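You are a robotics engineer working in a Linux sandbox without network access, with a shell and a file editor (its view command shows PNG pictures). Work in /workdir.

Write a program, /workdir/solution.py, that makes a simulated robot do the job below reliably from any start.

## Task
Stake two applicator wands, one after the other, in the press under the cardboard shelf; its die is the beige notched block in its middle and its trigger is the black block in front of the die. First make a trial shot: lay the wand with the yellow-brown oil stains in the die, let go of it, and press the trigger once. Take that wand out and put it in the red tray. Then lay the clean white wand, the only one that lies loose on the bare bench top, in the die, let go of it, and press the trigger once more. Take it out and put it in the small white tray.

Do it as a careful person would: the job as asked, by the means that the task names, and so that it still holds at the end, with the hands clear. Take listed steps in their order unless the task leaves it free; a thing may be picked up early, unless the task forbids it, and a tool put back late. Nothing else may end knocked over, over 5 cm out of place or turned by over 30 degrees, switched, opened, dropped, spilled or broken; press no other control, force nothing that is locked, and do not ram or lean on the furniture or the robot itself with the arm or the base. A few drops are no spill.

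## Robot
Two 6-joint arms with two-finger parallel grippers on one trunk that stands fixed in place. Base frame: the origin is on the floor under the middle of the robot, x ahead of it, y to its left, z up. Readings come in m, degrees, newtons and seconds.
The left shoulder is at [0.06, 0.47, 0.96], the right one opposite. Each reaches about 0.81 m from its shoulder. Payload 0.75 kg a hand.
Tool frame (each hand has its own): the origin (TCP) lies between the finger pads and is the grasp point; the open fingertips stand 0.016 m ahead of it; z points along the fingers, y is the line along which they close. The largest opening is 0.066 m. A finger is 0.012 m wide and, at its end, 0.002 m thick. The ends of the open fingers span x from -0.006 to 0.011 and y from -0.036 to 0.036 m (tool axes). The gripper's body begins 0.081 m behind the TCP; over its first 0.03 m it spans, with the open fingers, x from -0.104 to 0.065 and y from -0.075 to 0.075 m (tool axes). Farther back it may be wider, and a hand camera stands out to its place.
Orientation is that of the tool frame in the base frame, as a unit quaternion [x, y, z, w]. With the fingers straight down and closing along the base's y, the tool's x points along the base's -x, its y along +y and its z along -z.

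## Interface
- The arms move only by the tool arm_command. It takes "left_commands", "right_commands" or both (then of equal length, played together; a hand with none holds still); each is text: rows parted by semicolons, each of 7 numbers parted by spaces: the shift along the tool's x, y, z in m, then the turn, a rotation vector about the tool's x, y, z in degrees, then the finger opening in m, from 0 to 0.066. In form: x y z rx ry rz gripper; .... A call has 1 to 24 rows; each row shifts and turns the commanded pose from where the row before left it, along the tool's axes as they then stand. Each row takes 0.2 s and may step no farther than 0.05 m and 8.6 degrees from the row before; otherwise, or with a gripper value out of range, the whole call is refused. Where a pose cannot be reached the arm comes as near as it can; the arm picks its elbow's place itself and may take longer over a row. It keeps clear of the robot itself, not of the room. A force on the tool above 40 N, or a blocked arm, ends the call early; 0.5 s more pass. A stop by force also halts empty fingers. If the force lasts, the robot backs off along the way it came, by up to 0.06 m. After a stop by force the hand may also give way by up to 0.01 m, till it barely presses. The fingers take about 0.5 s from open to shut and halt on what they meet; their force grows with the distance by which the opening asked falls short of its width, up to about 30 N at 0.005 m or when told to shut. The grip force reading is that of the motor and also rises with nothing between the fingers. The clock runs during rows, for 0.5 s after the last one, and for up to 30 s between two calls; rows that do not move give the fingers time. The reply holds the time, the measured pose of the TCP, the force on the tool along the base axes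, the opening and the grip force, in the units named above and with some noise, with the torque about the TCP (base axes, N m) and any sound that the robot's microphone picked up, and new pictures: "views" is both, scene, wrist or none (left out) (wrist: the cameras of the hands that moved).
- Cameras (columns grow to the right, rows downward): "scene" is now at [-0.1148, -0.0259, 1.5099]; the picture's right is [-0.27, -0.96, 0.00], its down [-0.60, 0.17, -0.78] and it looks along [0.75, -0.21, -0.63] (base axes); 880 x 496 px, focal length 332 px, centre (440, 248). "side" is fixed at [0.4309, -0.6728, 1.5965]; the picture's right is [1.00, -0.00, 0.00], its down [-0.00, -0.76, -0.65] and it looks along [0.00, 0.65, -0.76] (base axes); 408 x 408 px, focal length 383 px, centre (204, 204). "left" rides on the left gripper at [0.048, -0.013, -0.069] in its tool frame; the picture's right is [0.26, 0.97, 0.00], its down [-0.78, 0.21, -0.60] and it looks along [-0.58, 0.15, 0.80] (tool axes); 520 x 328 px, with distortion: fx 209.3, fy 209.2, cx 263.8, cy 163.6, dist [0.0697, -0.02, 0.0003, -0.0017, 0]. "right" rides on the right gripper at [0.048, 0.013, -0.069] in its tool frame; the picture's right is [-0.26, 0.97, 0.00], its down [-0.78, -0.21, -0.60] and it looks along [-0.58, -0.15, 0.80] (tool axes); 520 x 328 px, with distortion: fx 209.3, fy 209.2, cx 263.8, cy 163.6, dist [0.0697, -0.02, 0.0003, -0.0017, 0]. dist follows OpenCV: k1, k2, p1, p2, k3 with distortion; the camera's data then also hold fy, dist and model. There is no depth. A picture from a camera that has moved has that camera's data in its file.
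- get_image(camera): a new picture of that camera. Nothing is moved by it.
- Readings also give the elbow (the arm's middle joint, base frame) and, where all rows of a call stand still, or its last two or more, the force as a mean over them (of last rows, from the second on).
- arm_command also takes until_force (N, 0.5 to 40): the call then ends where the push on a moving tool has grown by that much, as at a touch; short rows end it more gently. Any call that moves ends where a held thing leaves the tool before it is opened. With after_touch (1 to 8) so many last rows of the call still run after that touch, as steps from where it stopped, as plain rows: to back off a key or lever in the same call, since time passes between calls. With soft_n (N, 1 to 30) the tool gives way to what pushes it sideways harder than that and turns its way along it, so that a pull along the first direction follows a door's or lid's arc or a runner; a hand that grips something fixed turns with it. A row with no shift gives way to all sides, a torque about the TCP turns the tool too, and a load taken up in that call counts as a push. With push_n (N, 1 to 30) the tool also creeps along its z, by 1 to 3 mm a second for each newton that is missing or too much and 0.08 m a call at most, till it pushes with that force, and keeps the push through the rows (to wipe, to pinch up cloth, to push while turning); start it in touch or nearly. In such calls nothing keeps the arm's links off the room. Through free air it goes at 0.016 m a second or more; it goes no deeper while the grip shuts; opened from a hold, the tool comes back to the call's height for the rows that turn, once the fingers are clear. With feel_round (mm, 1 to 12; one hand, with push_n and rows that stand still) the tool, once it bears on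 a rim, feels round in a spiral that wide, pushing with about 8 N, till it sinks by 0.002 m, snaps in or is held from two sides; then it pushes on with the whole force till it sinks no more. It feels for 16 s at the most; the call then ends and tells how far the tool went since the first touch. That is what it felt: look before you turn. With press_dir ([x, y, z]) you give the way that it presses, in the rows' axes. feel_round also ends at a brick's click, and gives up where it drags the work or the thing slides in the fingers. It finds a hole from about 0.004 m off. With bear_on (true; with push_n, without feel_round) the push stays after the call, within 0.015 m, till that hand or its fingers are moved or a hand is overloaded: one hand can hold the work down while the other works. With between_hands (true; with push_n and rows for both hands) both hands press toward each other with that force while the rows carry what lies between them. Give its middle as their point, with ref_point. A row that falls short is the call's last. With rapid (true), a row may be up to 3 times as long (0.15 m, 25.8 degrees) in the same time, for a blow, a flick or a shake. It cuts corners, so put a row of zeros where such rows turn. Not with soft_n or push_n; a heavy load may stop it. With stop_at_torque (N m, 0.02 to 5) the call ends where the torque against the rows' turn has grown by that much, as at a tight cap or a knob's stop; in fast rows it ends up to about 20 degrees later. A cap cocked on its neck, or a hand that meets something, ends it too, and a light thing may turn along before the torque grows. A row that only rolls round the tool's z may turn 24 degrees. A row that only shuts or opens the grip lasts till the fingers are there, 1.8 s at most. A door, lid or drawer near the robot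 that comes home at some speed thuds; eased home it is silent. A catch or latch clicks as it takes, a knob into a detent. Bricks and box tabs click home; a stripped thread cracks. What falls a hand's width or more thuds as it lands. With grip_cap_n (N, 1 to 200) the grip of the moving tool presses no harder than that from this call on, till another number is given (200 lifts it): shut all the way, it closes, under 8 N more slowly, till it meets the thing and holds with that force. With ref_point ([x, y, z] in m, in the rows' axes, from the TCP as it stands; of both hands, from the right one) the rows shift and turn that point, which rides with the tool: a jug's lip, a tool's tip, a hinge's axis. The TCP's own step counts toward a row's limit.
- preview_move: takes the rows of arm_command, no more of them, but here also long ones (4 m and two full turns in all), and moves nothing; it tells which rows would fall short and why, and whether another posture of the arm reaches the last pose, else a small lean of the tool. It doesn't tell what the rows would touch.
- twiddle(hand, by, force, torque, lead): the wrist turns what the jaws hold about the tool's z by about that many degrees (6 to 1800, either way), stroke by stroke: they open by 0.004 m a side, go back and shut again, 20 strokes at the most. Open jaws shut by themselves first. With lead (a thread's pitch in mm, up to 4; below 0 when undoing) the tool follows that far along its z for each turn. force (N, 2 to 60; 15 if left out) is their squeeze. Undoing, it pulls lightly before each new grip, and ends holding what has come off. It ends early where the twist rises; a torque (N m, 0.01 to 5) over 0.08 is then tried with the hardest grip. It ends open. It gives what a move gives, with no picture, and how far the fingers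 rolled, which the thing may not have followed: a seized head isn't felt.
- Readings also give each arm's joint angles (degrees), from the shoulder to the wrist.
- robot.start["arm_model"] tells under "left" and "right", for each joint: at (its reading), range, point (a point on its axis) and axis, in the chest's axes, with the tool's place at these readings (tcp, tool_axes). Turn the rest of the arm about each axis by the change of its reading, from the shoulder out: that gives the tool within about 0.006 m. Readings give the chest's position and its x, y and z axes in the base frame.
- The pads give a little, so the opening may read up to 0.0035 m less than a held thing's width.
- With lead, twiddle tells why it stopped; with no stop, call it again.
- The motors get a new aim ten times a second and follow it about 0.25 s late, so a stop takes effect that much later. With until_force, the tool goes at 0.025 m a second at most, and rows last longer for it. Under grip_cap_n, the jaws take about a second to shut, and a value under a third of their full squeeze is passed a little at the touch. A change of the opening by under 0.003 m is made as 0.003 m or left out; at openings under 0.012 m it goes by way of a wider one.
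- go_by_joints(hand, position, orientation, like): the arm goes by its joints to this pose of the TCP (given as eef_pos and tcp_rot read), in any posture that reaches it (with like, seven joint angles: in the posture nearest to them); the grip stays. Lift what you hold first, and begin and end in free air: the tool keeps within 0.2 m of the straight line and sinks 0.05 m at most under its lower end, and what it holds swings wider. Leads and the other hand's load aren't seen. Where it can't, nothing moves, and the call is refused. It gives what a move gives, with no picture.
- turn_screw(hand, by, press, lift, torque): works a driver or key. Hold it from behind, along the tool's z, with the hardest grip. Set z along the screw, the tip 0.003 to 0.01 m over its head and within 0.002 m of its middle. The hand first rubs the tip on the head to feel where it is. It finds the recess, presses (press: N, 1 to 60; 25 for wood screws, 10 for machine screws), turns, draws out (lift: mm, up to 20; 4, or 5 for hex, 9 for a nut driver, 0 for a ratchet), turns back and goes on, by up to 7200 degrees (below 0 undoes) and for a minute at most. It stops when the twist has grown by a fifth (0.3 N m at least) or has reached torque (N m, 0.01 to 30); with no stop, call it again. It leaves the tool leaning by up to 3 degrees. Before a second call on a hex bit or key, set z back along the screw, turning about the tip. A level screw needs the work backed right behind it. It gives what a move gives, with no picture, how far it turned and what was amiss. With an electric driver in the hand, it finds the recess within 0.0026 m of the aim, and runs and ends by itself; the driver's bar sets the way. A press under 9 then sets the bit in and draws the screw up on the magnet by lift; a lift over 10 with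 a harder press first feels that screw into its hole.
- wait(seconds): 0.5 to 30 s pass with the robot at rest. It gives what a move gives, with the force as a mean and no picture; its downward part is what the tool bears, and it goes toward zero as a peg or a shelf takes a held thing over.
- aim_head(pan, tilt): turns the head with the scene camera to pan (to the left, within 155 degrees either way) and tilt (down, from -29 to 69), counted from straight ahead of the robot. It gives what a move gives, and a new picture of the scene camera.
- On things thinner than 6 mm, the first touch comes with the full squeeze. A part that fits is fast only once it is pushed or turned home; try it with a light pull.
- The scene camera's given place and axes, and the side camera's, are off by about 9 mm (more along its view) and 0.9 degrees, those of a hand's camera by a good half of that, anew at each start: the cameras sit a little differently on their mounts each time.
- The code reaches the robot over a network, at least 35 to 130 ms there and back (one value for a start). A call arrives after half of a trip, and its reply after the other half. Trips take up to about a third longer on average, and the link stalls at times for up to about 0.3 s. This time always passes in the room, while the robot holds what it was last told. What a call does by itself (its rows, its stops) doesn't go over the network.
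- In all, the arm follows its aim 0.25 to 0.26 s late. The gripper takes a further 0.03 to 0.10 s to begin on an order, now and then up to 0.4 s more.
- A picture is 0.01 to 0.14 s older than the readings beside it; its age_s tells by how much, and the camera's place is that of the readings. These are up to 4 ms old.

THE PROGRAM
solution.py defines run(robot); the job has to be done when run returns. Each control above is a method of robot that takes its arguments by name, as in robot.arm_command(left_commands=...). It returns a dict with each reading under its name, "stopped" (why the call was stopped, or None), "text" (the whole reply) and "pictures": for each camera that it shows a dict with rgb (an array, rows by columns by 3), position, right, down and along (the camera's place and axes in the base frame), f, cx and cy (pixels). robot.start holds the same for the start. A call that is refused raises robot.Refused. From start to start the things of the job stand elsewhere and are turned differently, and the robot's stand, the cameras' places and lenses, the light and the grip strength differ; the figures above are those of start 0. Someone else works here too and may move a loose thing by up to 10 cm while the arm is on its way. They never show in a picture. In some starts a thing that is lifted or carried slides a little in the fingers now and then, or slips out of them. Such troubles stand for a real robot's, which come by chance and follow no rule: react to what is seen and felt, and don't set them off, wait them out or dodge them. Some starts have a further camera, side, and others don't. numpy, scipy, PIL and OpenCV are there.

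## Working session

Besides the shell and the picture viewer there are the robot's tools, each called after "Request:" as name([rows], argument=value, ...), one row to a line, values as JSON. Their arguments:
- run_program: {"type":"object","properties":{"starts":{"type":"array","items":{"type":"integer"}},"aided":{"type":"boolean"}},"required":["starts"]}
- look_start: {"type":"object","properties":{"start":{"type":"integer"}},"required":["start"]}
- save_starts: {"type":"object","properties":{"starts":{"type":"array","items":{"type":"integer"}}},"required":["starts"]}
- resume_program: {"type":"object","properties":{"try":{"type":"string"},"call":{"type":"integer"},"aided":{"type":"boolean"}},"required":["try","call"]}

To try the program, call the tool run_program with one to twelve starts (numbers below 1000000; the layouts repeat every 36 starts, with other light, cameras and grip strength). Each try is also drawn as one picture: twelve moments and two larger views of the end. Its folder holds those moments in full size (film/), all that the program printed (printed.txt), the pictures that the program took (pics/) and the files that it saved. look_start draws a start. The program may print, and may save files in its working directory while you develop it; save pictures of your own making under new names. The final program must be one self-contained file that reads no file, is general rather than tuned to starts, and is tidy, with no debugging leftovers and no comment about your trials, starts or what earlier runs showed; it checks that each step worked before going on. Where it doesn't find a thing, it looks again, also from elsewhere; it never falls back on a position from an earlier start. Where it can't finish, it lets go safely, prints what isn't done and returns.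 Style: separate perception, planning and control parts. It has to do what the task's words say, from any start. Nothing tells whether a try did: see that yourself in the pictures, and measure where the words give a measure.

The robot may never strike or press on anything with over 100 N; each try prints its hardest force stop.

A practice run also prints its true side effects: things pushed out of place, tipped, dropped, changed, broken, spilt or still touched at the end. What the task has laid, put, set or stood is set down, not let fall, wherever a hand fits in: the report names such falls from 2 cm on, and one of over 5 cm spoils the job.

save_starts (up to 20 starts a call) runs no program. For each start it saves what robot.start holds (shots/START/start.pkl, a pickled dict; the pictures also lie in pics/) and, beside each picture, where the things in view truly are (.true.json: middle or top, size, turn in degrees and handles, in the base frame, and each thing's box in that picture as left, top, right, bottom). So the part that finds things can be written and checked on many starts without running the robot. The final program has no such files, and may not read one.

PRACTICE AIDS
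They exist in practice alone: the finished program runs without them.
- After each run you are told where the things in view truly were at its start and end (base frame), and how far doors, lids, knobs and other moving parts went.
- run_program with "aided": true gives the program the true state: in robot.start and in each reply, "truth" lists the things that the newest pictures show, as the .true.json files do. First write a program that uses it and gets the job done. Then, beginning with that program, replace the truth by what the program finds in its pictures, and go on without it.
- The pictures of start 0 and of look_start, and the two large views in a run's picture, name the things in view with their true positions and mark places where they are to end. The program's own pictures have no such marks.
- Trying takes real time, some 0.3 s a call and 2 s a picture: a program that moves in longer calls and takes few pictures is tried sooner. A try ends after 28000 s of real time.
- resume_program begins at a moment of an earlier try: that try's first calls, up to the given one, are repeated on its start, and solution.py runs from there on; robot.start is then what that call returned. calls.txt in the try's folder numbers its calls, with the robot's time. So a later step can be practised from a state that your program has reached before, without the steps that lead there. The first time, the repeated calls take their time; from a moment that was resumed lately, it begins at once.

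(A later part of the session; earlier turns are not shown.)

```bash
cd /workdir; cat src/4_control.py; cat src/5_task.py
```

```text
# ======================================================================================
# Control
# ======================================================================================
SLACK = DEG * np.array([[-0.1, -1.4, -0.35, -0.15, -0.15, -0.15],  # how far a joint's command must lead
                        [0.1, 0.4, 0.15, 0.15, 0.15, 0.15]])       # for it to move back or forth
TRIFLE = 0.03 * DEG
GRIP_FORCE = 12


class Arm:
    """Moves one arm through joint readings, leading each joint by what its friction takes."""

    def __init__(self, robot, side):
        self.robot, self.side = robot, side
        self.reply = robot.start
        self.command = read_pose(self.reply, side)
        self.opening = WIDE_OPEN

    @property
    def joints(self):
        return inverse(self.side, read_pose(self.reply, self.side))

    @property
    def gap(self):
        return self.reply[self.side + "_opening"]

    def play(self, aims, **options):
        """Command these poses in turn. Tells whether the arm ran through without a stop."""
        rows = []
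        for aim in aims:
            whole = step_of(inv(self.command) @ aim)
            for left in range(1 + int(max(norm(whole[:3]) / 0.045, norm(whole[3:]) / (8.2 * DEG))), 0, -1):
                step = step_of(inv(self.command) @ aim) / left
                self.command = self.command @ nudge(step)
                rows.append(" ".join(f"{value:.6f}" for value in (*step[:3], *step[3:] / DEG, self.opening)))
        for first in range(0, len(rows), 24):
            self.reply = self.robot.arm_command(**{self.side + "_commands": "; ".join(rows[first:first + 24])},
                                                **options)
            if self.reply["stopped"] or "out of reach" in self.reply["text"]:
                self.command = read_pose(self.reply, self.side)
                return False
        return True

    def follow(self, path, rest=1):
        """Go through these joint readings and rest there for some rows."""
        here = self.joints
        lead = inverse(self.side, self.command) - here
        aims = []
        for joints in path:
            lead = np.where(joints > here + TRIFLE, np.maximum(lead, SLACK[1]), lead)
            lead = np.where(joints < here - TRIFLE, np.minimum(lead, SLACK[0]), lead)
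            aims.append(forward(self.side, joints + lead))
            here = joints
        return self.play(aims + aims[-1:] * rest)

    def trim(self, joints, steps=1):
        """A short, exact move. The shoulder sticks most, so its part, if small, goes to the other joints."""
        here = self.joints
        if abs(joints[1] - here[1]) < 0.35 * DEG:
            there = inv(forward(self.side, joints))
            effects = np.array([step_of(there @ forward(self.side, joints + step)) / 1e-5
                                for step in np.eye(6) * 1e-5]).T * np.repeat([1.0, 0.02], 3)[:, None]
            shares = np.linalg.lstsq(np.delete(effects, 1, 1), effects[:, 1], rcond=None)[0]
            joints = joints + np.insert(shares, 1, -1) * (joints[1] - here[1])
        return self.follow(np.linspace(here, joints, steps + 1)[1:])

    def set_fingers(self, opening, force=GRIP_FORCE):
        self.opening = opening
        return self.play([self.command] * 4, grip_cap_n=force)

    def picture(self):
        self.play([self.command], views="wrist")
        return View(self.reply, self.side)


# ======================================================================================
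# The job
# ======================================================================================
class Setback(Exception):
    """A step did not work; the step above it may try again."""


class Hand:
    """One arm with its camera, its estimate of where things are and its skills."""

    def __init__(self, robot, side):
        self.side = side
        self.arm = Arm(robot, side)
        self.estimator = Estimator(side, robot.start)
        self.planner = Planner(self.estimator)
        self.outward = self.planner.outward
        self.holding = False

    # ---- moving ----
    @property
    def tool(self):
        return self.estimator.tool(self.arm.joints)

    @property
    def hold(self):
        return self.estimator.pose(HELD) if self.holding else None

    def pose(self, x, outward, z, yaw=0, pitch=35, roll=0):
        """A tool pose given for the left hand, and mirrored for the right one."""
        return frame(attitude(self.outward * yaw * DEG, pitch * DEG, self.outward * roll * DEG),
                     (x, self.outward * outward, z))

    def check(self, ran_through):
        if self.holding and self.arm.gap < CAP_RADIUS:
            self.holding = False
            raise Setback("the wand slipped out of the fingers")
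        if not ran_through:
            raise Setback(f"the {self.side} arm was stopped: {self.arm.reply['stopped']}")

    def travel(self, goal):
        path = self.planner.route(self.tool, goal, self.arm.gap, self.hold)
        if path is None:
            raise Setback(f"the {self.side} hand has no free way")
        self.check(self.arm.follow([self.estimator.joints(pose) for pose in path]))

    def move(self, goal, tolerance=1.0):
        """A short straight move, corrected until the tool is within the tolerance."""
        for _ in range(4):
            way = norm(goal[:3, 3] - self.tool[:3, 3])
            self.check(self.arm.trim(self.estimator.joints(goal), 1 + int(way / (8 * MM))))
            if norm(goal[:3, 3] - self.tool[:3, 3]) < tolerance:
                break

    def rise(self, height=HOVER):
        self.move(shift(z=height) @ self.tool, 10 * MM)

    def set_fingers(self, opening):
        self.check(self.arm.set_fingers(opening))

    def swing(self, goal):
        """Move high above the bench, before the station is known; the goal is in the base frame."""
        path = self.planner.segment(self.tool, inv(self.estimator.pose(STATION)) @ goal)
        self.check(self.arm.follow([self.estimator.joints(pose) for pose in path]))

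    def park(self):
        self.swing(frame(attitude(self.outward * np.pi), (0.30, self.outward * 0.40, 1.08)))

    # ---- looking ----
    def look(self):
        """Take a picture, and learn from it where the fingers and a held wand are."""
        view, estimator = self.arm.picture(), self.estimator
        estimator.advance(view)
        if view.fingers.opening > WIDE_OPEN - 3 * MM:
            self.track(view, view.fingers, MOUNT, 16 * MM, 0, 16 * MM, 0.6)
        view.cover(view.fingers, estimator.seen(view, MOUNT))
        if self.holding:
            estimator.set(HELD, estimator.pose(HELD), (1.5, 0.3, 0.7, 0.1, 1.0, 1.0))
            self.track(view, WAND, HELD, 6 * MM, 0, 0, 0.3)
            view.cover(WAND, estimator.seen(view, HELD))
        return view

    def track(self, view, shape, block, span, turn, lift, least):
        """Fit a shape near where it is expected. Tells whether it is there."""
        estimator = self.estimator
        found = view.search(shape, estimator.seen(view, block), (span, span), spread(turn, 3 * DEG),
                            spread(lift, 4 * MM), 2, wand_match if shape is WAND else edge_match)
        fits = [estimator.fit(view, shape, block, guess) for guess in [None] + [pose for _, pose in found]]
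        best = max(fits, key=lambda fit: fit.quality)
        if best.quality > least:
            estimator.keep(best)
        self.last_quality = best.quality
        return best.quality > least

    def find_press(self, expected):
        estimator = self.estimator
        self.swing(self.pose(0.38, 0.22, 1.0, 0, 25))
        for stand in ((0.43, 0.04, 0.96, 0, 38, -10), (0.46, 0.07, 0.97, 0, 40, -10), (0.42, -0.02, 0.96, 0, 38, -20)):
            self.swing(self.pose(*stand))
            view = self.look()
            estimator.set(STATION, expected, (100, 100, 5, 0.1, 0.1, 1))
            camera = estimator.seen(view, STATION)
            rough = view.search(PRESS, camera, (0.08, 0.12), spread(6 * DEG, 3 * DEG), spread(0.02, 0.01), 6)
            fine = [view.search(PRESS, pose, (0.012, 0.012), spread(4 * DEG, 2 * DEG), spread(0.015, 0.005))
                    for _, pose in rough]
            fits = [estimator.fit(view, PRESS, STATION, found[0][1]) for found in fine if found]
            before = estimator.snapshot()
            for fit in sorted(fits, key=lambda fit: -fit.quality)[:1]:
                self.last_quality = fit.quality
                if fit.quality > 0.5:
                    estimator.keep(fit)
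                    if self.view_die():
                        return
                    estimator.keep(before)
        raise Setback(f"the {self.side} hand's camera did not find the press")

    def view_die(self):
        """Look at the die from above, from two sides."""
        seen = False
        for stand in ((-0.04, 0.0, 0.125), (-0.03, 0.05, 0.105)):
            poses = [self.pose(*stand, 0, 35, roll) for roll in range(-6, -45, -4)]
            self.travel(next(pose for pose in poses if self.planner.reaches(pose)))
            seen = self.track(self.look(), PRESS, STATION, 12 * MM, 0, 4 * MM, 0.5) or seen
        return seen

    def survey(self, stands):
        """Pictures from those of the stands that are free."""
        for stand in stands:
            goal = self.pose(*stand)
            if self.planner.reaches(goal) and self.planner.hand_room(goal, self.arm.gap) > 10 * MM:
                self.travel(goal)
                yield self.look()

    def find_tray(self, tray):
        estimator = self.estimator
        for view in self.survey([(0.04, 0.39, 0.20, 15, 38), (0.06, 0.46, 0.24, 25, 38), (0.0, 0.34, 0.24, 0, 42)]):
            camera = estimator.seen(view, STATION)
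            found = view.search(tray, camera @ shift(0.13, self.outward * 0.4), (0.18, 0.18),
                                np.arange(0, 180, 4) * DEG, count=3)
            for _, pose in found:
                estimator.set(LYING, inv(camera) @ pose, (10, 10, 2, 0.5, 0.5, 5))
                if self.track(view, tray, LYING, 6 * MM, 3 * DEG, 0, 0.45):
                    place = level(estimator.pose(LYING))
                    place[2, 3] = 0
                    self.planner.obstacles["tray"] = (place, tray_walls(tray))
                    return place
        raise Setback(f"the {tray.name} was not found")

    def find_wand(self):
        estimator = self.estimator
        for view in self.survey([(-0.04, 0.31, 0.13, 5, 35), (-0.03, 0.38, 0.15, 15, 35), (0.0, 0.33, 0.2, 5, 35)]):
            camera = estimator.seen(view, STATION)
            found = view.search(WAND, camera @ shift(0.03, self.outward * 0.33, CAP_RADIUS), (0.1, 0.14),
                                np.arange(0, 360, 6) * DEG, count=4, match=wand_match)
            for score, pose in found:
                estimator.set(LYING, inv(camera) @ pose, (6, 6, 1, 0.1, 1, 5))
                if score > 0.4 and self.track(view, WAND, LYING, 6 * MM, 6 * DEG, 0, 0.45):
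                    return level(estimator.pose(LYING))
        raise Setback("the wand was not found")

    # ---- handling ----
    def see_wand(self, span, at_die):
        view = self.look()
        if at_die:
            view.cover(WAND, self.estimator.seen(view, LYING))
            self.track(view, PRESS, STATION, 4 * MM, 0, 0, 0.45)
            view.uncover()
            view.cover(view.fingers, self.estimator.seen(view, MOUNT))
        if not self.track(view, WAND, LYING, span, span * 10, 0, 0.4):
            raise Setback("the wand is not where it was")
        return level(self.estimator.pose(LYING))

    def stance(self, wand, hold, least_room):
        tool = self.planner.stance(wand, hold, least_room)
        if tool is None:
            raise Setback(f"the {self.side} hand cannot get at that place")
        return tool

    def grasp(self, wand, hold, at_die=False):
        estimator = self.estimator
        estimator.set(LYING, wand, (6, 6, 1, 0.1, 1, 5))
        self.travel(shift(z=HOVER) @ self.stance(wand, hold, -5 * MM))
        wand = self.see_wand(20 * MM, at_die)
        self.arm.opening = GRIP_GAP
        for height, tolerance in ((18 * MM, 3 * MM), (5 * MM, 2 * MM)):
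            self.move(shift(z=height) @ self.stance(wand, hold, -5 * MM), tolerance)
            wand = self.see_wand(4 * MM, at_die)
        tool = self.stance(wand, hold, -5 * MM)
        self.move(tool, MM)
        self.see_wand(3 * MM, at_die)
        self.set_fingers(0.0)
        if not CAP_RADIUS < self.arm.gap < 2.4 * CAP_RADIUS:
            raise Setback("the fingers missed the cap")
        hold = hold @ shift((inv(hold) @ inv(self.tool) @ wand)[0, 3], 0, (inv(hold) @ inv(self.tool) @ wand)[2, 3])
        estimator.set(HELD, hold, (1.5, 0.5, 1.0, 0.1, 1.5, 1.0))
        self.holding = True
        self.rise()
        self.look()

    def release(self):
        self.holding = False
        self.set_fingers(GRIP_GAP)
        self.rise()
        self.set_fingers(WIDE_OPEN)

    def lower(self, tool):
        """Set the held wand down with the tool at this pose."""
        self.travel(shift(z=HOVER) @ tool)
        self.move(shift(z=8 * MM) @ tool, 3 * MM)
        self.move(tool, 1.5 * MM)
        self.look()
        wand = level(self.tool @ self.hold)
        self.release()
        return wand

    def pick_for_die(self, wand):
        holds = self.planner.die_holds()
        for _ in range(3):
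            plan = self.planner.plan_pick(wand, holds)
            if plan is None:
                break
            self.grasp(wand, plan.hold)
            if plan.set_down is None:
                return
            wand = self.lower(self.stance(plan.set_down, self.hold, 0))
            wand[2, 3] = CAP_RADIUS
        raise Setback("the wand lies where the hand cannot take it")

    def lay_in_die(self):
        goal = resting(LAID, 1.5 * DEG, TRIGGER[5] + SET_GAP)
        self.travel(shift(z=HOVER) @ self.stance(goal, self.hold, -5 * MM))
        for height, tolerance in ((22 * MM, 2 * MM), (10 * MM, MM), (0, MM)):
            self.track(self.look(), PRESS, STATION, 8 * MM, 0, 0, 0.45)
            self.move(shift(z=height) @ self.stance(goal, self.hold, -5 * MM), tolerance)
        self.track(self.look(), PRESS, STATION, 3 * MM, 0, 0, 0.45)
        self.release()
        self.estimator.set(LYING, LAID, (4, 3, 1, 0.1, 1, 5))
        return self.see_wand(10 * MM, True)

    def press_trigger(self):
        corner = shift(-FINGER_SPAN[0], 0, -FINGER_END)
        poses = [frame(attitude(0, 30 * DEG, -self.outward * roll * DEG), BUTTON) @ corner for roll in range(4, 40, 2)]
        touch = next(pose for pose in poses if self.planner.reaches(pose))
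        self.travel(shift(z=HOVER) @ touch)
        self.track(self.look(), PRESS, STATION, 8 * MM, 0, 0, 0.45)
        self.set_fingers(0.0)
        self.move(shift(z=15 * MM) @ touch, 2 * MM)
        self.track(self.look(), PRESS, STATION, 4 * MM, 0, 0, 0.45)
        self.move(shift(z=5 * MM) @ touch, MM)
        aim = self.arm.command
        for depth in range(1, 9):
            self.arm.play([shift(z=-2 * depth * MM) @ aim] * 2)
            print("press", 5 - 2 * depth, (self.tool[:3, 3] - touch[:3, 3]) * 1000, self.arm.reply[self.side + "_contact_force"],
                  [l for l in self.arm.reply["text"].split("\n") if "sound" in l or "hear" in l], [t.get("now") for t in self.arm.reply.get("truth", []) if "trigger" in t["name"]])
        self.rise()
        self.set_fingers(WIDE_OPEN)

    def lay_in_tray(self, tray, place):
        tool = self.planner.tray_stance(tray, place, self.hold)
        if tool is None:
            raise Setback(f"the hand cannot get into the {tray.name}")
        self.lower(tool)
        self.look()

    def withdraw(self):
        self.travel(self.pose(-0.15, 0.3, 0.25, 10, 20))


def run(robot):
    right, left = Hand(robot, "right"), Hand(robot, "left")
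    left.park()
    right.park()
    expected = shift(0.51, 0.0, 0.75)
    for hand, tray in ((right, RED_TRAY), (left, WHITE_TRAY)):
        hand.find_press(expected)
        place = hand.find_tray(tray)
        hand.pick_for_die(hand.find_wand())
        wand = hand.lay_in_die()
        if hand is not right:
            hand.withdraw()
        right.press_trigger()
        if hand is not right:
            right.withdraw()
        hand.grasp(wand, hand.planner.die_holds()[0], True)
        hand.lay_in_tray(tray, place)
        hand.withdraw()
```

```bash
cd /workdir; cat devwrap.py; echo ------; cat dv.py; echo ------; cat pv.py; echo ------; cat jl.py; echo ------; cat mkres.py; echo -----; cat t6.py; echo ----; cat exp3.py
```

```text
# ---------------- development wrapper (not part of the final program) ----------------
import pickle as _pk, traceback as _tb, time as _time
np.set_printoptions(precision=1, suppress=True, linewidth=200)
_LOG = []; _S = dict(n=0, truth={}, org=None)
def _ypr(T):
    a = Rotation.from_matrix(T[:3, :3] @ np.diag([1., -1, -1])).as_euler('ZXY', degrees=True)
    return '(%s y%.0f p%.0f r%.0f)' % (T[:3, 3] * 1000, a[0], -a[2], a[1])
def _wp(T): return '(%s h%.1f d%.1f)' % (T[:3, 3] * 1000, heading(T) / DEG, -np.arcsin(T[2, 0]) / DEG)
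def _truth(r):
    for t in r.get('truth', []) or []: _S['truth'][t['name']] = dict(t, n=_S['n'])
    if _S['org'] is None and 'middle press die' in _S['truth']: _S['org'] = np.array(_S['truth']['middle press die']['top']) - [0, 0, .037]
def _tw(side):
    t = _S['truth'].get('oil-stained wand' if side == 'right' else 'applicator wand')
    if t is None or _S['org'] is None or t['n'] != _S['n']: return None
    return np.array(t['centre']) - _S['org'], t.get('yaw', 0) - 90, t.get('tilt')
class _Proxy:
    def __init__(s, robot): s._r = robot; s.start = robot.start; s.Refused = robot.Refused; _truth(robot.start)
    def __getattr__(s, name):
        f = getattr(s._r, name)
        def g(**k):
            r = f(**k); _S['n'] += 1; _truth(r); _LOG.append(dict(n=_S['n'], name=name, args=k, r=r))
            extra = [l for l in r['text'].split('\n') if not l.startswith(('time', 'left', 'right', 'chest', 'head'))] if name != 'get_image' else []
            if r.get('stopped') or extra: print('   #%d !! %s %s' % (_S['n'], r.get('stopped'), ' | '.join(extra)[:400]))
            return r
        return g
def _wrap(cls, name, after=None, before=None):
    f = getattr(cls, name)
    def g(self, *a, **k):
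        if before: before(self, *a, **k)
        out = f(self, *a, **k)
        if after: after(self, out, *a, **k)
        return out
    setattr(cls, name, g)
for _n in ('find_press', 'find_tray', 'find_wand', 'grasp', 'lower', 'release', 'lay_in_die', 'press_trigger', 'lay_in_tray', 'withdraw', 'check_tray', 'recover'):
    if hasattr(Hand, _n): _wrap(Hand, _n, before=lambda s, *a, _n=_n, **k: print('== %s %s #%d' % (s.side, _n, _S['n'])))
def _after_track(s, ok, view, shape, block, *a, **k):
    e = s.estimator
    _LOG.append(dict(n=_S['n'], name='track', side=s.side, block=block, shape=getattr(shape, 'name', type(shape).__name__), fit=tuple(e.snapshot()), ok=ok, holding=s.holding))
    if block == MOUNT and s.last_quality > .75: return
    m = '   #%d %s q%.2f%s' % (_S['n'], {MOUNT.start: 'fing', STATION.start: 'press', LYING.start: 'lying', HELD.start: 'held'}[block.start], s.last_quality, '' if ok else ' FAIL')
    if shape is WAND:
        W = e.pose(LYING) if block == LYING else s.tool @ e.pose(HELD)
        m += ' ' + _wp(W)
        t = _tw(s.side)
        if t: m += ' err %s dh %.0f tilt %s' % ((transform(W, [.017, 0, 0]) - t[0]) * 1000, wrap(heading(W) - t[1] * DEG) / DEG, t[2])
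        m += ' intool %s' % (transform(inv(s.tool) @ W, [0, 0, 0]) * 1000)
    elif block == LYING: m += ' ' + _wp(e.pose(LYING))
    elif block == STATION: m += ' tool ' + _ypr(s.tool)
    print(m)
_wrap(Hand, 'track', after=_after_track)
_wrap(Hand, 'move', after=lambda s, o, goal, *a, **k: print('   #%d move %s err %s' % (_S['n'], _ypr(goal), np.r_[(s.tool[:3, 3] - goal[:3, 3]) * 1000, step_of(inv(goal) @ s.tool)[3:] / DEG])))
_wrap(Hand, 'travel', after=lambda s, o, goal, *a, **k: print('   #%d travel %s err %s' % (_S['n'], _ypr(goal), (s.tool[:3, 3] - goal[:3, 3]) * 1000)))
_wrap(Hand, 'set_fingers', after=lambda s, o, w: print('   #%d fingers %.0f -> %.1f force %s' % (_S['n'], w * 1000, s.arm.gap * 1000, s.arm.reply[s.side + '_grip_force'])))
_run = run
def run(robot):
    _LOG.append(dict(n=0, name='start', r=robot.start)); t0 = _time.process_time()
    try: _run(_Proxy(robot))
    except Exception: print(_tb.format_exc()[-900:])
    _pk.dump(_LOG, open('log.pkl', 'wb')); print('calls', _S['n'], 'cpu %.0f' % (_time.process_time() - t0))
    print('\n' * 2)
------
import pickle, json, glob, time, sys
exec(''.join(open(f).read() for f in sorted(glob.glob('/workdir/src/[1-5]_*.py'))))
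np.set_printoptions(precision=2, suppress=True, linewidth=170)
def draw(view,Qs,s=2,box=None,g=1.,text=''):
    im=cv2.resize((255*(view.rgb[:,:,::-1]/255.)**g).astype(np.uint8),None,fx=s,fy=s,interpolation=cv2.INTER_CUBIC)
    for Q,col in zip(Qs,[(0,0,255),(0,200,0),(255,100,0),(255,0,255),(0,200,255)]*3):
        for u in Q: cv2.circle(im,tuple(np.rint(((u+.5)*s-.5)*8).astype(int).tolist()),6,col,-1,cv2.LINE_AA,3)
    if box is not None: x,y,w,h=box; x=max(0,min(x,520-w)); y=max(0,min(y,328-h)); im=im[int(y*s):int(y*s)+int(h*s),int(x*s):int(x*s)+int(w*s)].copy()
    cv2.putText(im,text,(3,14),0,0.45,(0,0,0),3); cv2.putText(im,text,(3,14),0,0.45,(0,255,255),1)
    return im
def sheet(ims,cols,out='/workdir/tmp/m1.png'):
    h=max(i.shape[0] for i in ims); w=max(i.shape[1] for i in ims)
    ims=[cv2.copyMakeBorder(i,0,h-i.shape[0],0,w-i.shape[1],0) for i in ims]
    while len(ims)%cols: ims.append(np.zeros_like(ims[0]))
    cv2.imwrite(out,np.vstack([np.hstack(ims[i:i+cols]) for i in range(0,len(ims),cols)]))
def tr(r,name):
    for t in r.get('truth',[]):
        if t['name']==name: return t
def true_start(s,name):
    for f in glob.glob('/workdir/shots/%d/pics/*.true.json'%(s%36)):
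        for t in json.load(open(f))['things']:
            if t['name']==name: return t
U6=np.array([1000]*3+[180/np.pi]*3)
def dataset():
    for o in pickle.load(open('/workdir/tmp/set.pkl','rb')):
        if o['k']==0: est=Estimator(o['side'],o['st'])
        est.keep(Fit(*o['after'])); v=View(o['r'],o['side']); v.cover(v.fingers,est.seen(v,MOUNT)); yield o,est,v
def true_wand(s,side,org):
    w=true_start(s,'oil-stained wand' if side=='right' else 'applicator wand'); H=(w['yaw']-90)*DEG
    return frame(rot_z(H),np.array(w['centre'])-.017*np.array([np.cos(H),np.sin(H),0])-org)
------
import sys,pickle,cv2,numpy as np
from dv import *
# pv.py run n1,n2,... [scale] [box]
L=pickle.load(open(glob.glob('runs/%s*/log.pkl'%sys.argv[1])[0],'rb')); N=[int(x) for x in sys.argv[2].split(',')]
s=float(sys.argv[3]) if len(sys.argv)>3 else 1.5; box=eval(sys.argv[4]) if len(sys.argv)>4 else (110,0,300,220); ov=len(sys.argv)>5
ims=[]
for n in N:
    e=[e for e in L if e['n']==n and 'r' in e][0]; side=[k for k in e['r']['pictures'] if k in('left','right')][0]; v=View(e['r'],side); Q=[]
    if ov:
        for t in [t for t in L if t['n']==n and t['name']=='track' and t['block']!=MOUNT]:
            est=Estimator(side,L[0]['r']); est.keep(Fit(*t['fit'])); sh={'WandShape':WAND,'BlockShape':PRESS,'red tray':RED_TRAY,'white tray':WHITE_TRAY}[t['shape']]
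            v.cover(v.fingers,est.seen(v,MOUNT)); Q.append(v.outline(sh,est.seen(v,t['block']))[1])
    ims.append(draw(v,Q,s,box,text='#%d'%n))
sheet(ims,min(len(ims),max(1,int(1560/ims[0].shape[1]))))
------
from dv import *
def joints_log(run):
    L=pickle.load(open(glob.glob('runs/%s*/log.pkl'%run)[0],'rb')); st=L[0]['r']; C={s:read_pose(st,s) for s in ('left','right')}; Q={s:inverse(s,C[s]) for s in C}; out=[]
    for e in L[1:]:
        if e['name']!='arm_command': continue
        for s in C:
            q=inverse(s,read_pose(e['r'],s))
            if s+'_commands' in e['args']:
                c0=inverse(s,C[s]); rows=e['args'][s+'_commands'].split(';')
                for row in rows:
                    v=np.array(row.split(),float); C[s]=C[s]@nudge(np.r_[v[:3],v[3:6]*DEG])
                if e['r']['stopped']: C[s]=read_pose(e['r'],s)
                out.append(dict(n=e['n'],side=s,c0=c0,c=inverse(s,C[s]),q0=Q[s],q=q,rows=len(rows),pic='views' in e['args']))
            Q[s]=q
    return out
if __name__=='__main__':
    for o in joints_log(sys.argv[1]):
        if o['n'] in eval(sys.argv[2]): print(o['n'],o['side'][0],'P' if o['pic'] else ' ','dcmd',(o['c']-o['c0'])/DEG,'dq',(o['q']-o['q0'])/DEG,'lead',(o['c']-o['q'])/DEG)
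------
# mkres.py run call expfile : solution.py = src + devwrap + restored state + experiment
from dv import *
import base64,os
L=pickle.load(open(glob.glob('runs/%s*/log.pkl'%sys.argv[1])[0],'rb')); N=int(sys.argv[2])
st=L[0]['r']; S={s:dict(command=read_pose(st,s),opening=.066,fit=None,holding=False) for s in ('left','right')}
for e in L[1:]:
    if e['n']>N: break
    if e['name']=='arm_command':
        for s in S:
            if s+'_commands' in e['args']:
                for row in e['args'][s+'_commands'].split(';'):
                    v=np.array(row.split(),float); S[s]['command']=S[s]['command']@nudge(np.r_[v[:3],v[3:6]*DEG]); S[s]['opening']=v[6]
                if e['r']['stopped']: S[s]['command']=read_pose(e['r'],s)
    if e['name']=='track': S[e['side']].update(fit=e['fit'],holding=e['holding'])
mini={k:v for k,v in st.items() if 'eef' in k or 'tcp' in k}; mini['pictures']={s:{k:v for k,v in st['pictures'][s].items() if k!='rgb'} for s in S}
org=np.array(true_start(int(glob.glob('runs/%s*'%sys.argv[1])[0].split('start')[1]),'middle press die')['top'])-[0,0,.037]
os.system('./mk.sh >/dev/null')
open('solution.py','a').write('''
import base64 as _b
_RS,_ST0,_S['org']=_pk.loads(_b.b64decode(%r))
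def restore(robot):
    H=[]; now=robot.start; robot.start=_ST0
    for s in ('right','left'):
        h=Hand(robot,s); h.arm.reply=now; h.arm.command=_RS[s]['command']; h.arm.opening=_RS[s]['opening']; h.holding=_RS[s]['holding']
        if _RS[s]['fit']: h.estimator.keep(_RS[s]['fit'])
        h.estimator.last_joints=h.arm.joints; H.append(h)
    return H
def show(r,tag,name='applicator wand'):
    T={}
    for t in r.get('truth',[]): T.setdefault(t['name'],[]).append(t)
    f=lambda n:[(np.round((np.array(t['centre'])-_S['org'])*1000).astype(int).tolist(),t.get('tilt')) for t in T.get(n,[]) if norm(np.array(t['centre'])-_S['org'])<.15]
    print('>>',tag,f(name),f('flocked tip'),[t['now'] for t in r['truth'] if 'now' in t and ('pin' in t['name'] or 'trig' in t['name'])],[l for l in r['text'].split('\\n') if 'heard' in l])
'''%base64.b64encode(pickle.dumps((S,mini,org)))+open(sys.argv[3]).read())
-----
from dv import *
st=pickle.load(open('shots/0/start.pkl','rb'))
def ypr(T):
    R=T[:3,:3]@np.diag([1.,-1,-1]); a=Rotation.from_matrix(R).as_euler('ZXY',degrees=True); return '(%s y%.0f p%.0f r%.0f)'%((T[:3,3]*1000).round().astype(int),a[0],-a[2],a[1])
for s in eval(sys.argv[1]):
  org=np.array(true_start(s,'middle press die')['top'])-[0,0,.037]
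  for side in ('right','left'):
    t0=time.time()
    est=Estimator(side,st); est.set(STATION,shift(*org),(1,)*6); P=Planner(est)
    shape=RED_TRAY if side=='right' else WHITE_TRAY; t=true_start(s,'reject tray' if side=='right' else 'weighing tray')
    place=frame(rot_z(t['yaw']*DEG),np.r_[np.array(t['centre'][:2])-org[:2],0]); P.obstacles['tray']=(place,tray_walls(shape))
    W=true_wand(s,side,org); H=P.die_holds(); pl=P.plan_pick(W,H)
    m='%d %s %s holds %d die %s room %.1f'%(s,side,org[:2],len(H),ypr(P.stance(LAID,H[0],-.008)),1000*P.hand_room(P.stance(LAID,H[0],-.008),GRIP_GAP))
    if pl is None: print(m,'NO PLAN'); continue
    A=P.stance(W,pl.hold); m+=' pick '+ypr(A); up=shift(z=HOVER)
    if pl.set_down is not None:
        B=P.stance(pl.set_down,pl.hold); r=P.route(up@A,up@B,.018,pl.hold); m+=' set %s h%.0f route %s'%(ypr(B),heading(pl.set_down)/DEG,r and len(r)); A=P.stance(pl.set_down,H[0])
    D=P.stance(LAID,H[0],-.008); r=P.route(up@A,up@D,.018,H[0]); m+=' toDie %s'%(r and (len(r),round(max(p[2,3] for p in r),3),round(min(p[0,3] for p in r),3)),)
    T=P.tray_stance(shape,place,H[0])
    if T is None: m+=' NO TRAY'
    else:
        r=P.route(up@D,up@T,.018,H[0]); m+=' tray %s yaw%.0f %s'%(ypr(T),t['yaw'],r and (len(r),round(max(p[2,3] for p in r),3),round(min(p[0,3] for p in r),3)))
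    print(m.replace('np.float64',''),'t %.1f'%(time.time()-t0))
----
def _run(robot):
    rng=np.random.default_rng(1)
    h=Hand(robot,'right'); l=Hand(robot,'left'); l.park(); h.park(); a=h.arm
    h.swing(h.pose(0.38,0.22,1.0,0,25))
    def frozen(joints,here,k):
        there=inv(forward(a.side,joints))
        E=np.array([step_of(there@forward(a.side,joints+s))/1e-5 for s in np.eye(6)*1e-5]).T*np.repeat([1.0,0.02],3)[:,None]
        sh=np.linalg.lstsq(np.delete(E,k,1),E[:,k],rcond=None)[0]
        return joints+np.insert(sh,k,-1)*(joints[k]-here[k])
    def trim(goal,mode,first):
        here=a.joints; joints=inverse(a.side,goal); n=1+int(norm(goal[:3,3]-h.tool[:3,3])/.008)
        if mode=='A': return a.trim(joints,n)
        if mode in 'BDE' and abs(joints[2]-here[2])<(1.2 if mode!='E' else 2.5)*DEG: joints=frozen(joints,here,2)
        lead=inverse(a.side,a.command)-here; way=joints-here
        for k in (0,1,2) if (first or mode!='C') else ():
            tr=[.03,.12,.1][k]*DEG
            if way[k]>tr: lead[k]=max(lead[k],SLACK[1,k])
            if way[k]<-tr: lead[k]=min(lead[k],SLACK[0,k])
        if mode=='D' and not first: joints=here+.7*way
        aims=[forward(a.side,q+lead) for q in np.linspace(here,joints,n+1)[1:]]
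        a.play(aims+aims[-1:]*2)
    R={}
    for name,base in (('far',frame(attitude(0,30*DEG,4*DEG),(.44,.045,.875))),('mid',frame(attitude(0,30*DEG,0),(.45,-.04,.885))),('bench',frame(attitude(-15*DEG,30*DEG,0),(.44,-.34,.86)))):
        for rep in range(5):
            offs=[rng.uniform(-1,1,2)*s for s in (.003,.0015,.0007)]
            for mode in 'ABCDE':
                h.swing(shift(-.03,0,.06)@base); h.swing(shift(z=.045)@base); o=np.zeros(2)
                for z,tol,d in zip((.022,.010,0),(.002,.0015,.001),offs):
                    o=o+d; goal=shift(*o,z)@base; E=[]
                    for it in range(4):
                        trim(goal,mode,it==0); E.append(h.tool[:3,3]-goal[:3,3])
                        if norm(E[-1])<tol: break
                    if z==0: R.setdefault((name,mode),[]).append([len(E),norm(E[0])*1000,norm(E[-1])*1000,min(e[2] for e in E)*1000,norm(step_of(inv(goal)@h.tool)[3:])/DEG])
    for k,v in R.items(): v=np.array(v); print(k,'n',v[:,0],'first',v[:,1],'last',v[:,2],'low',v[:,3].min().round(1),'rot',v[:,4].max().round(1))
```

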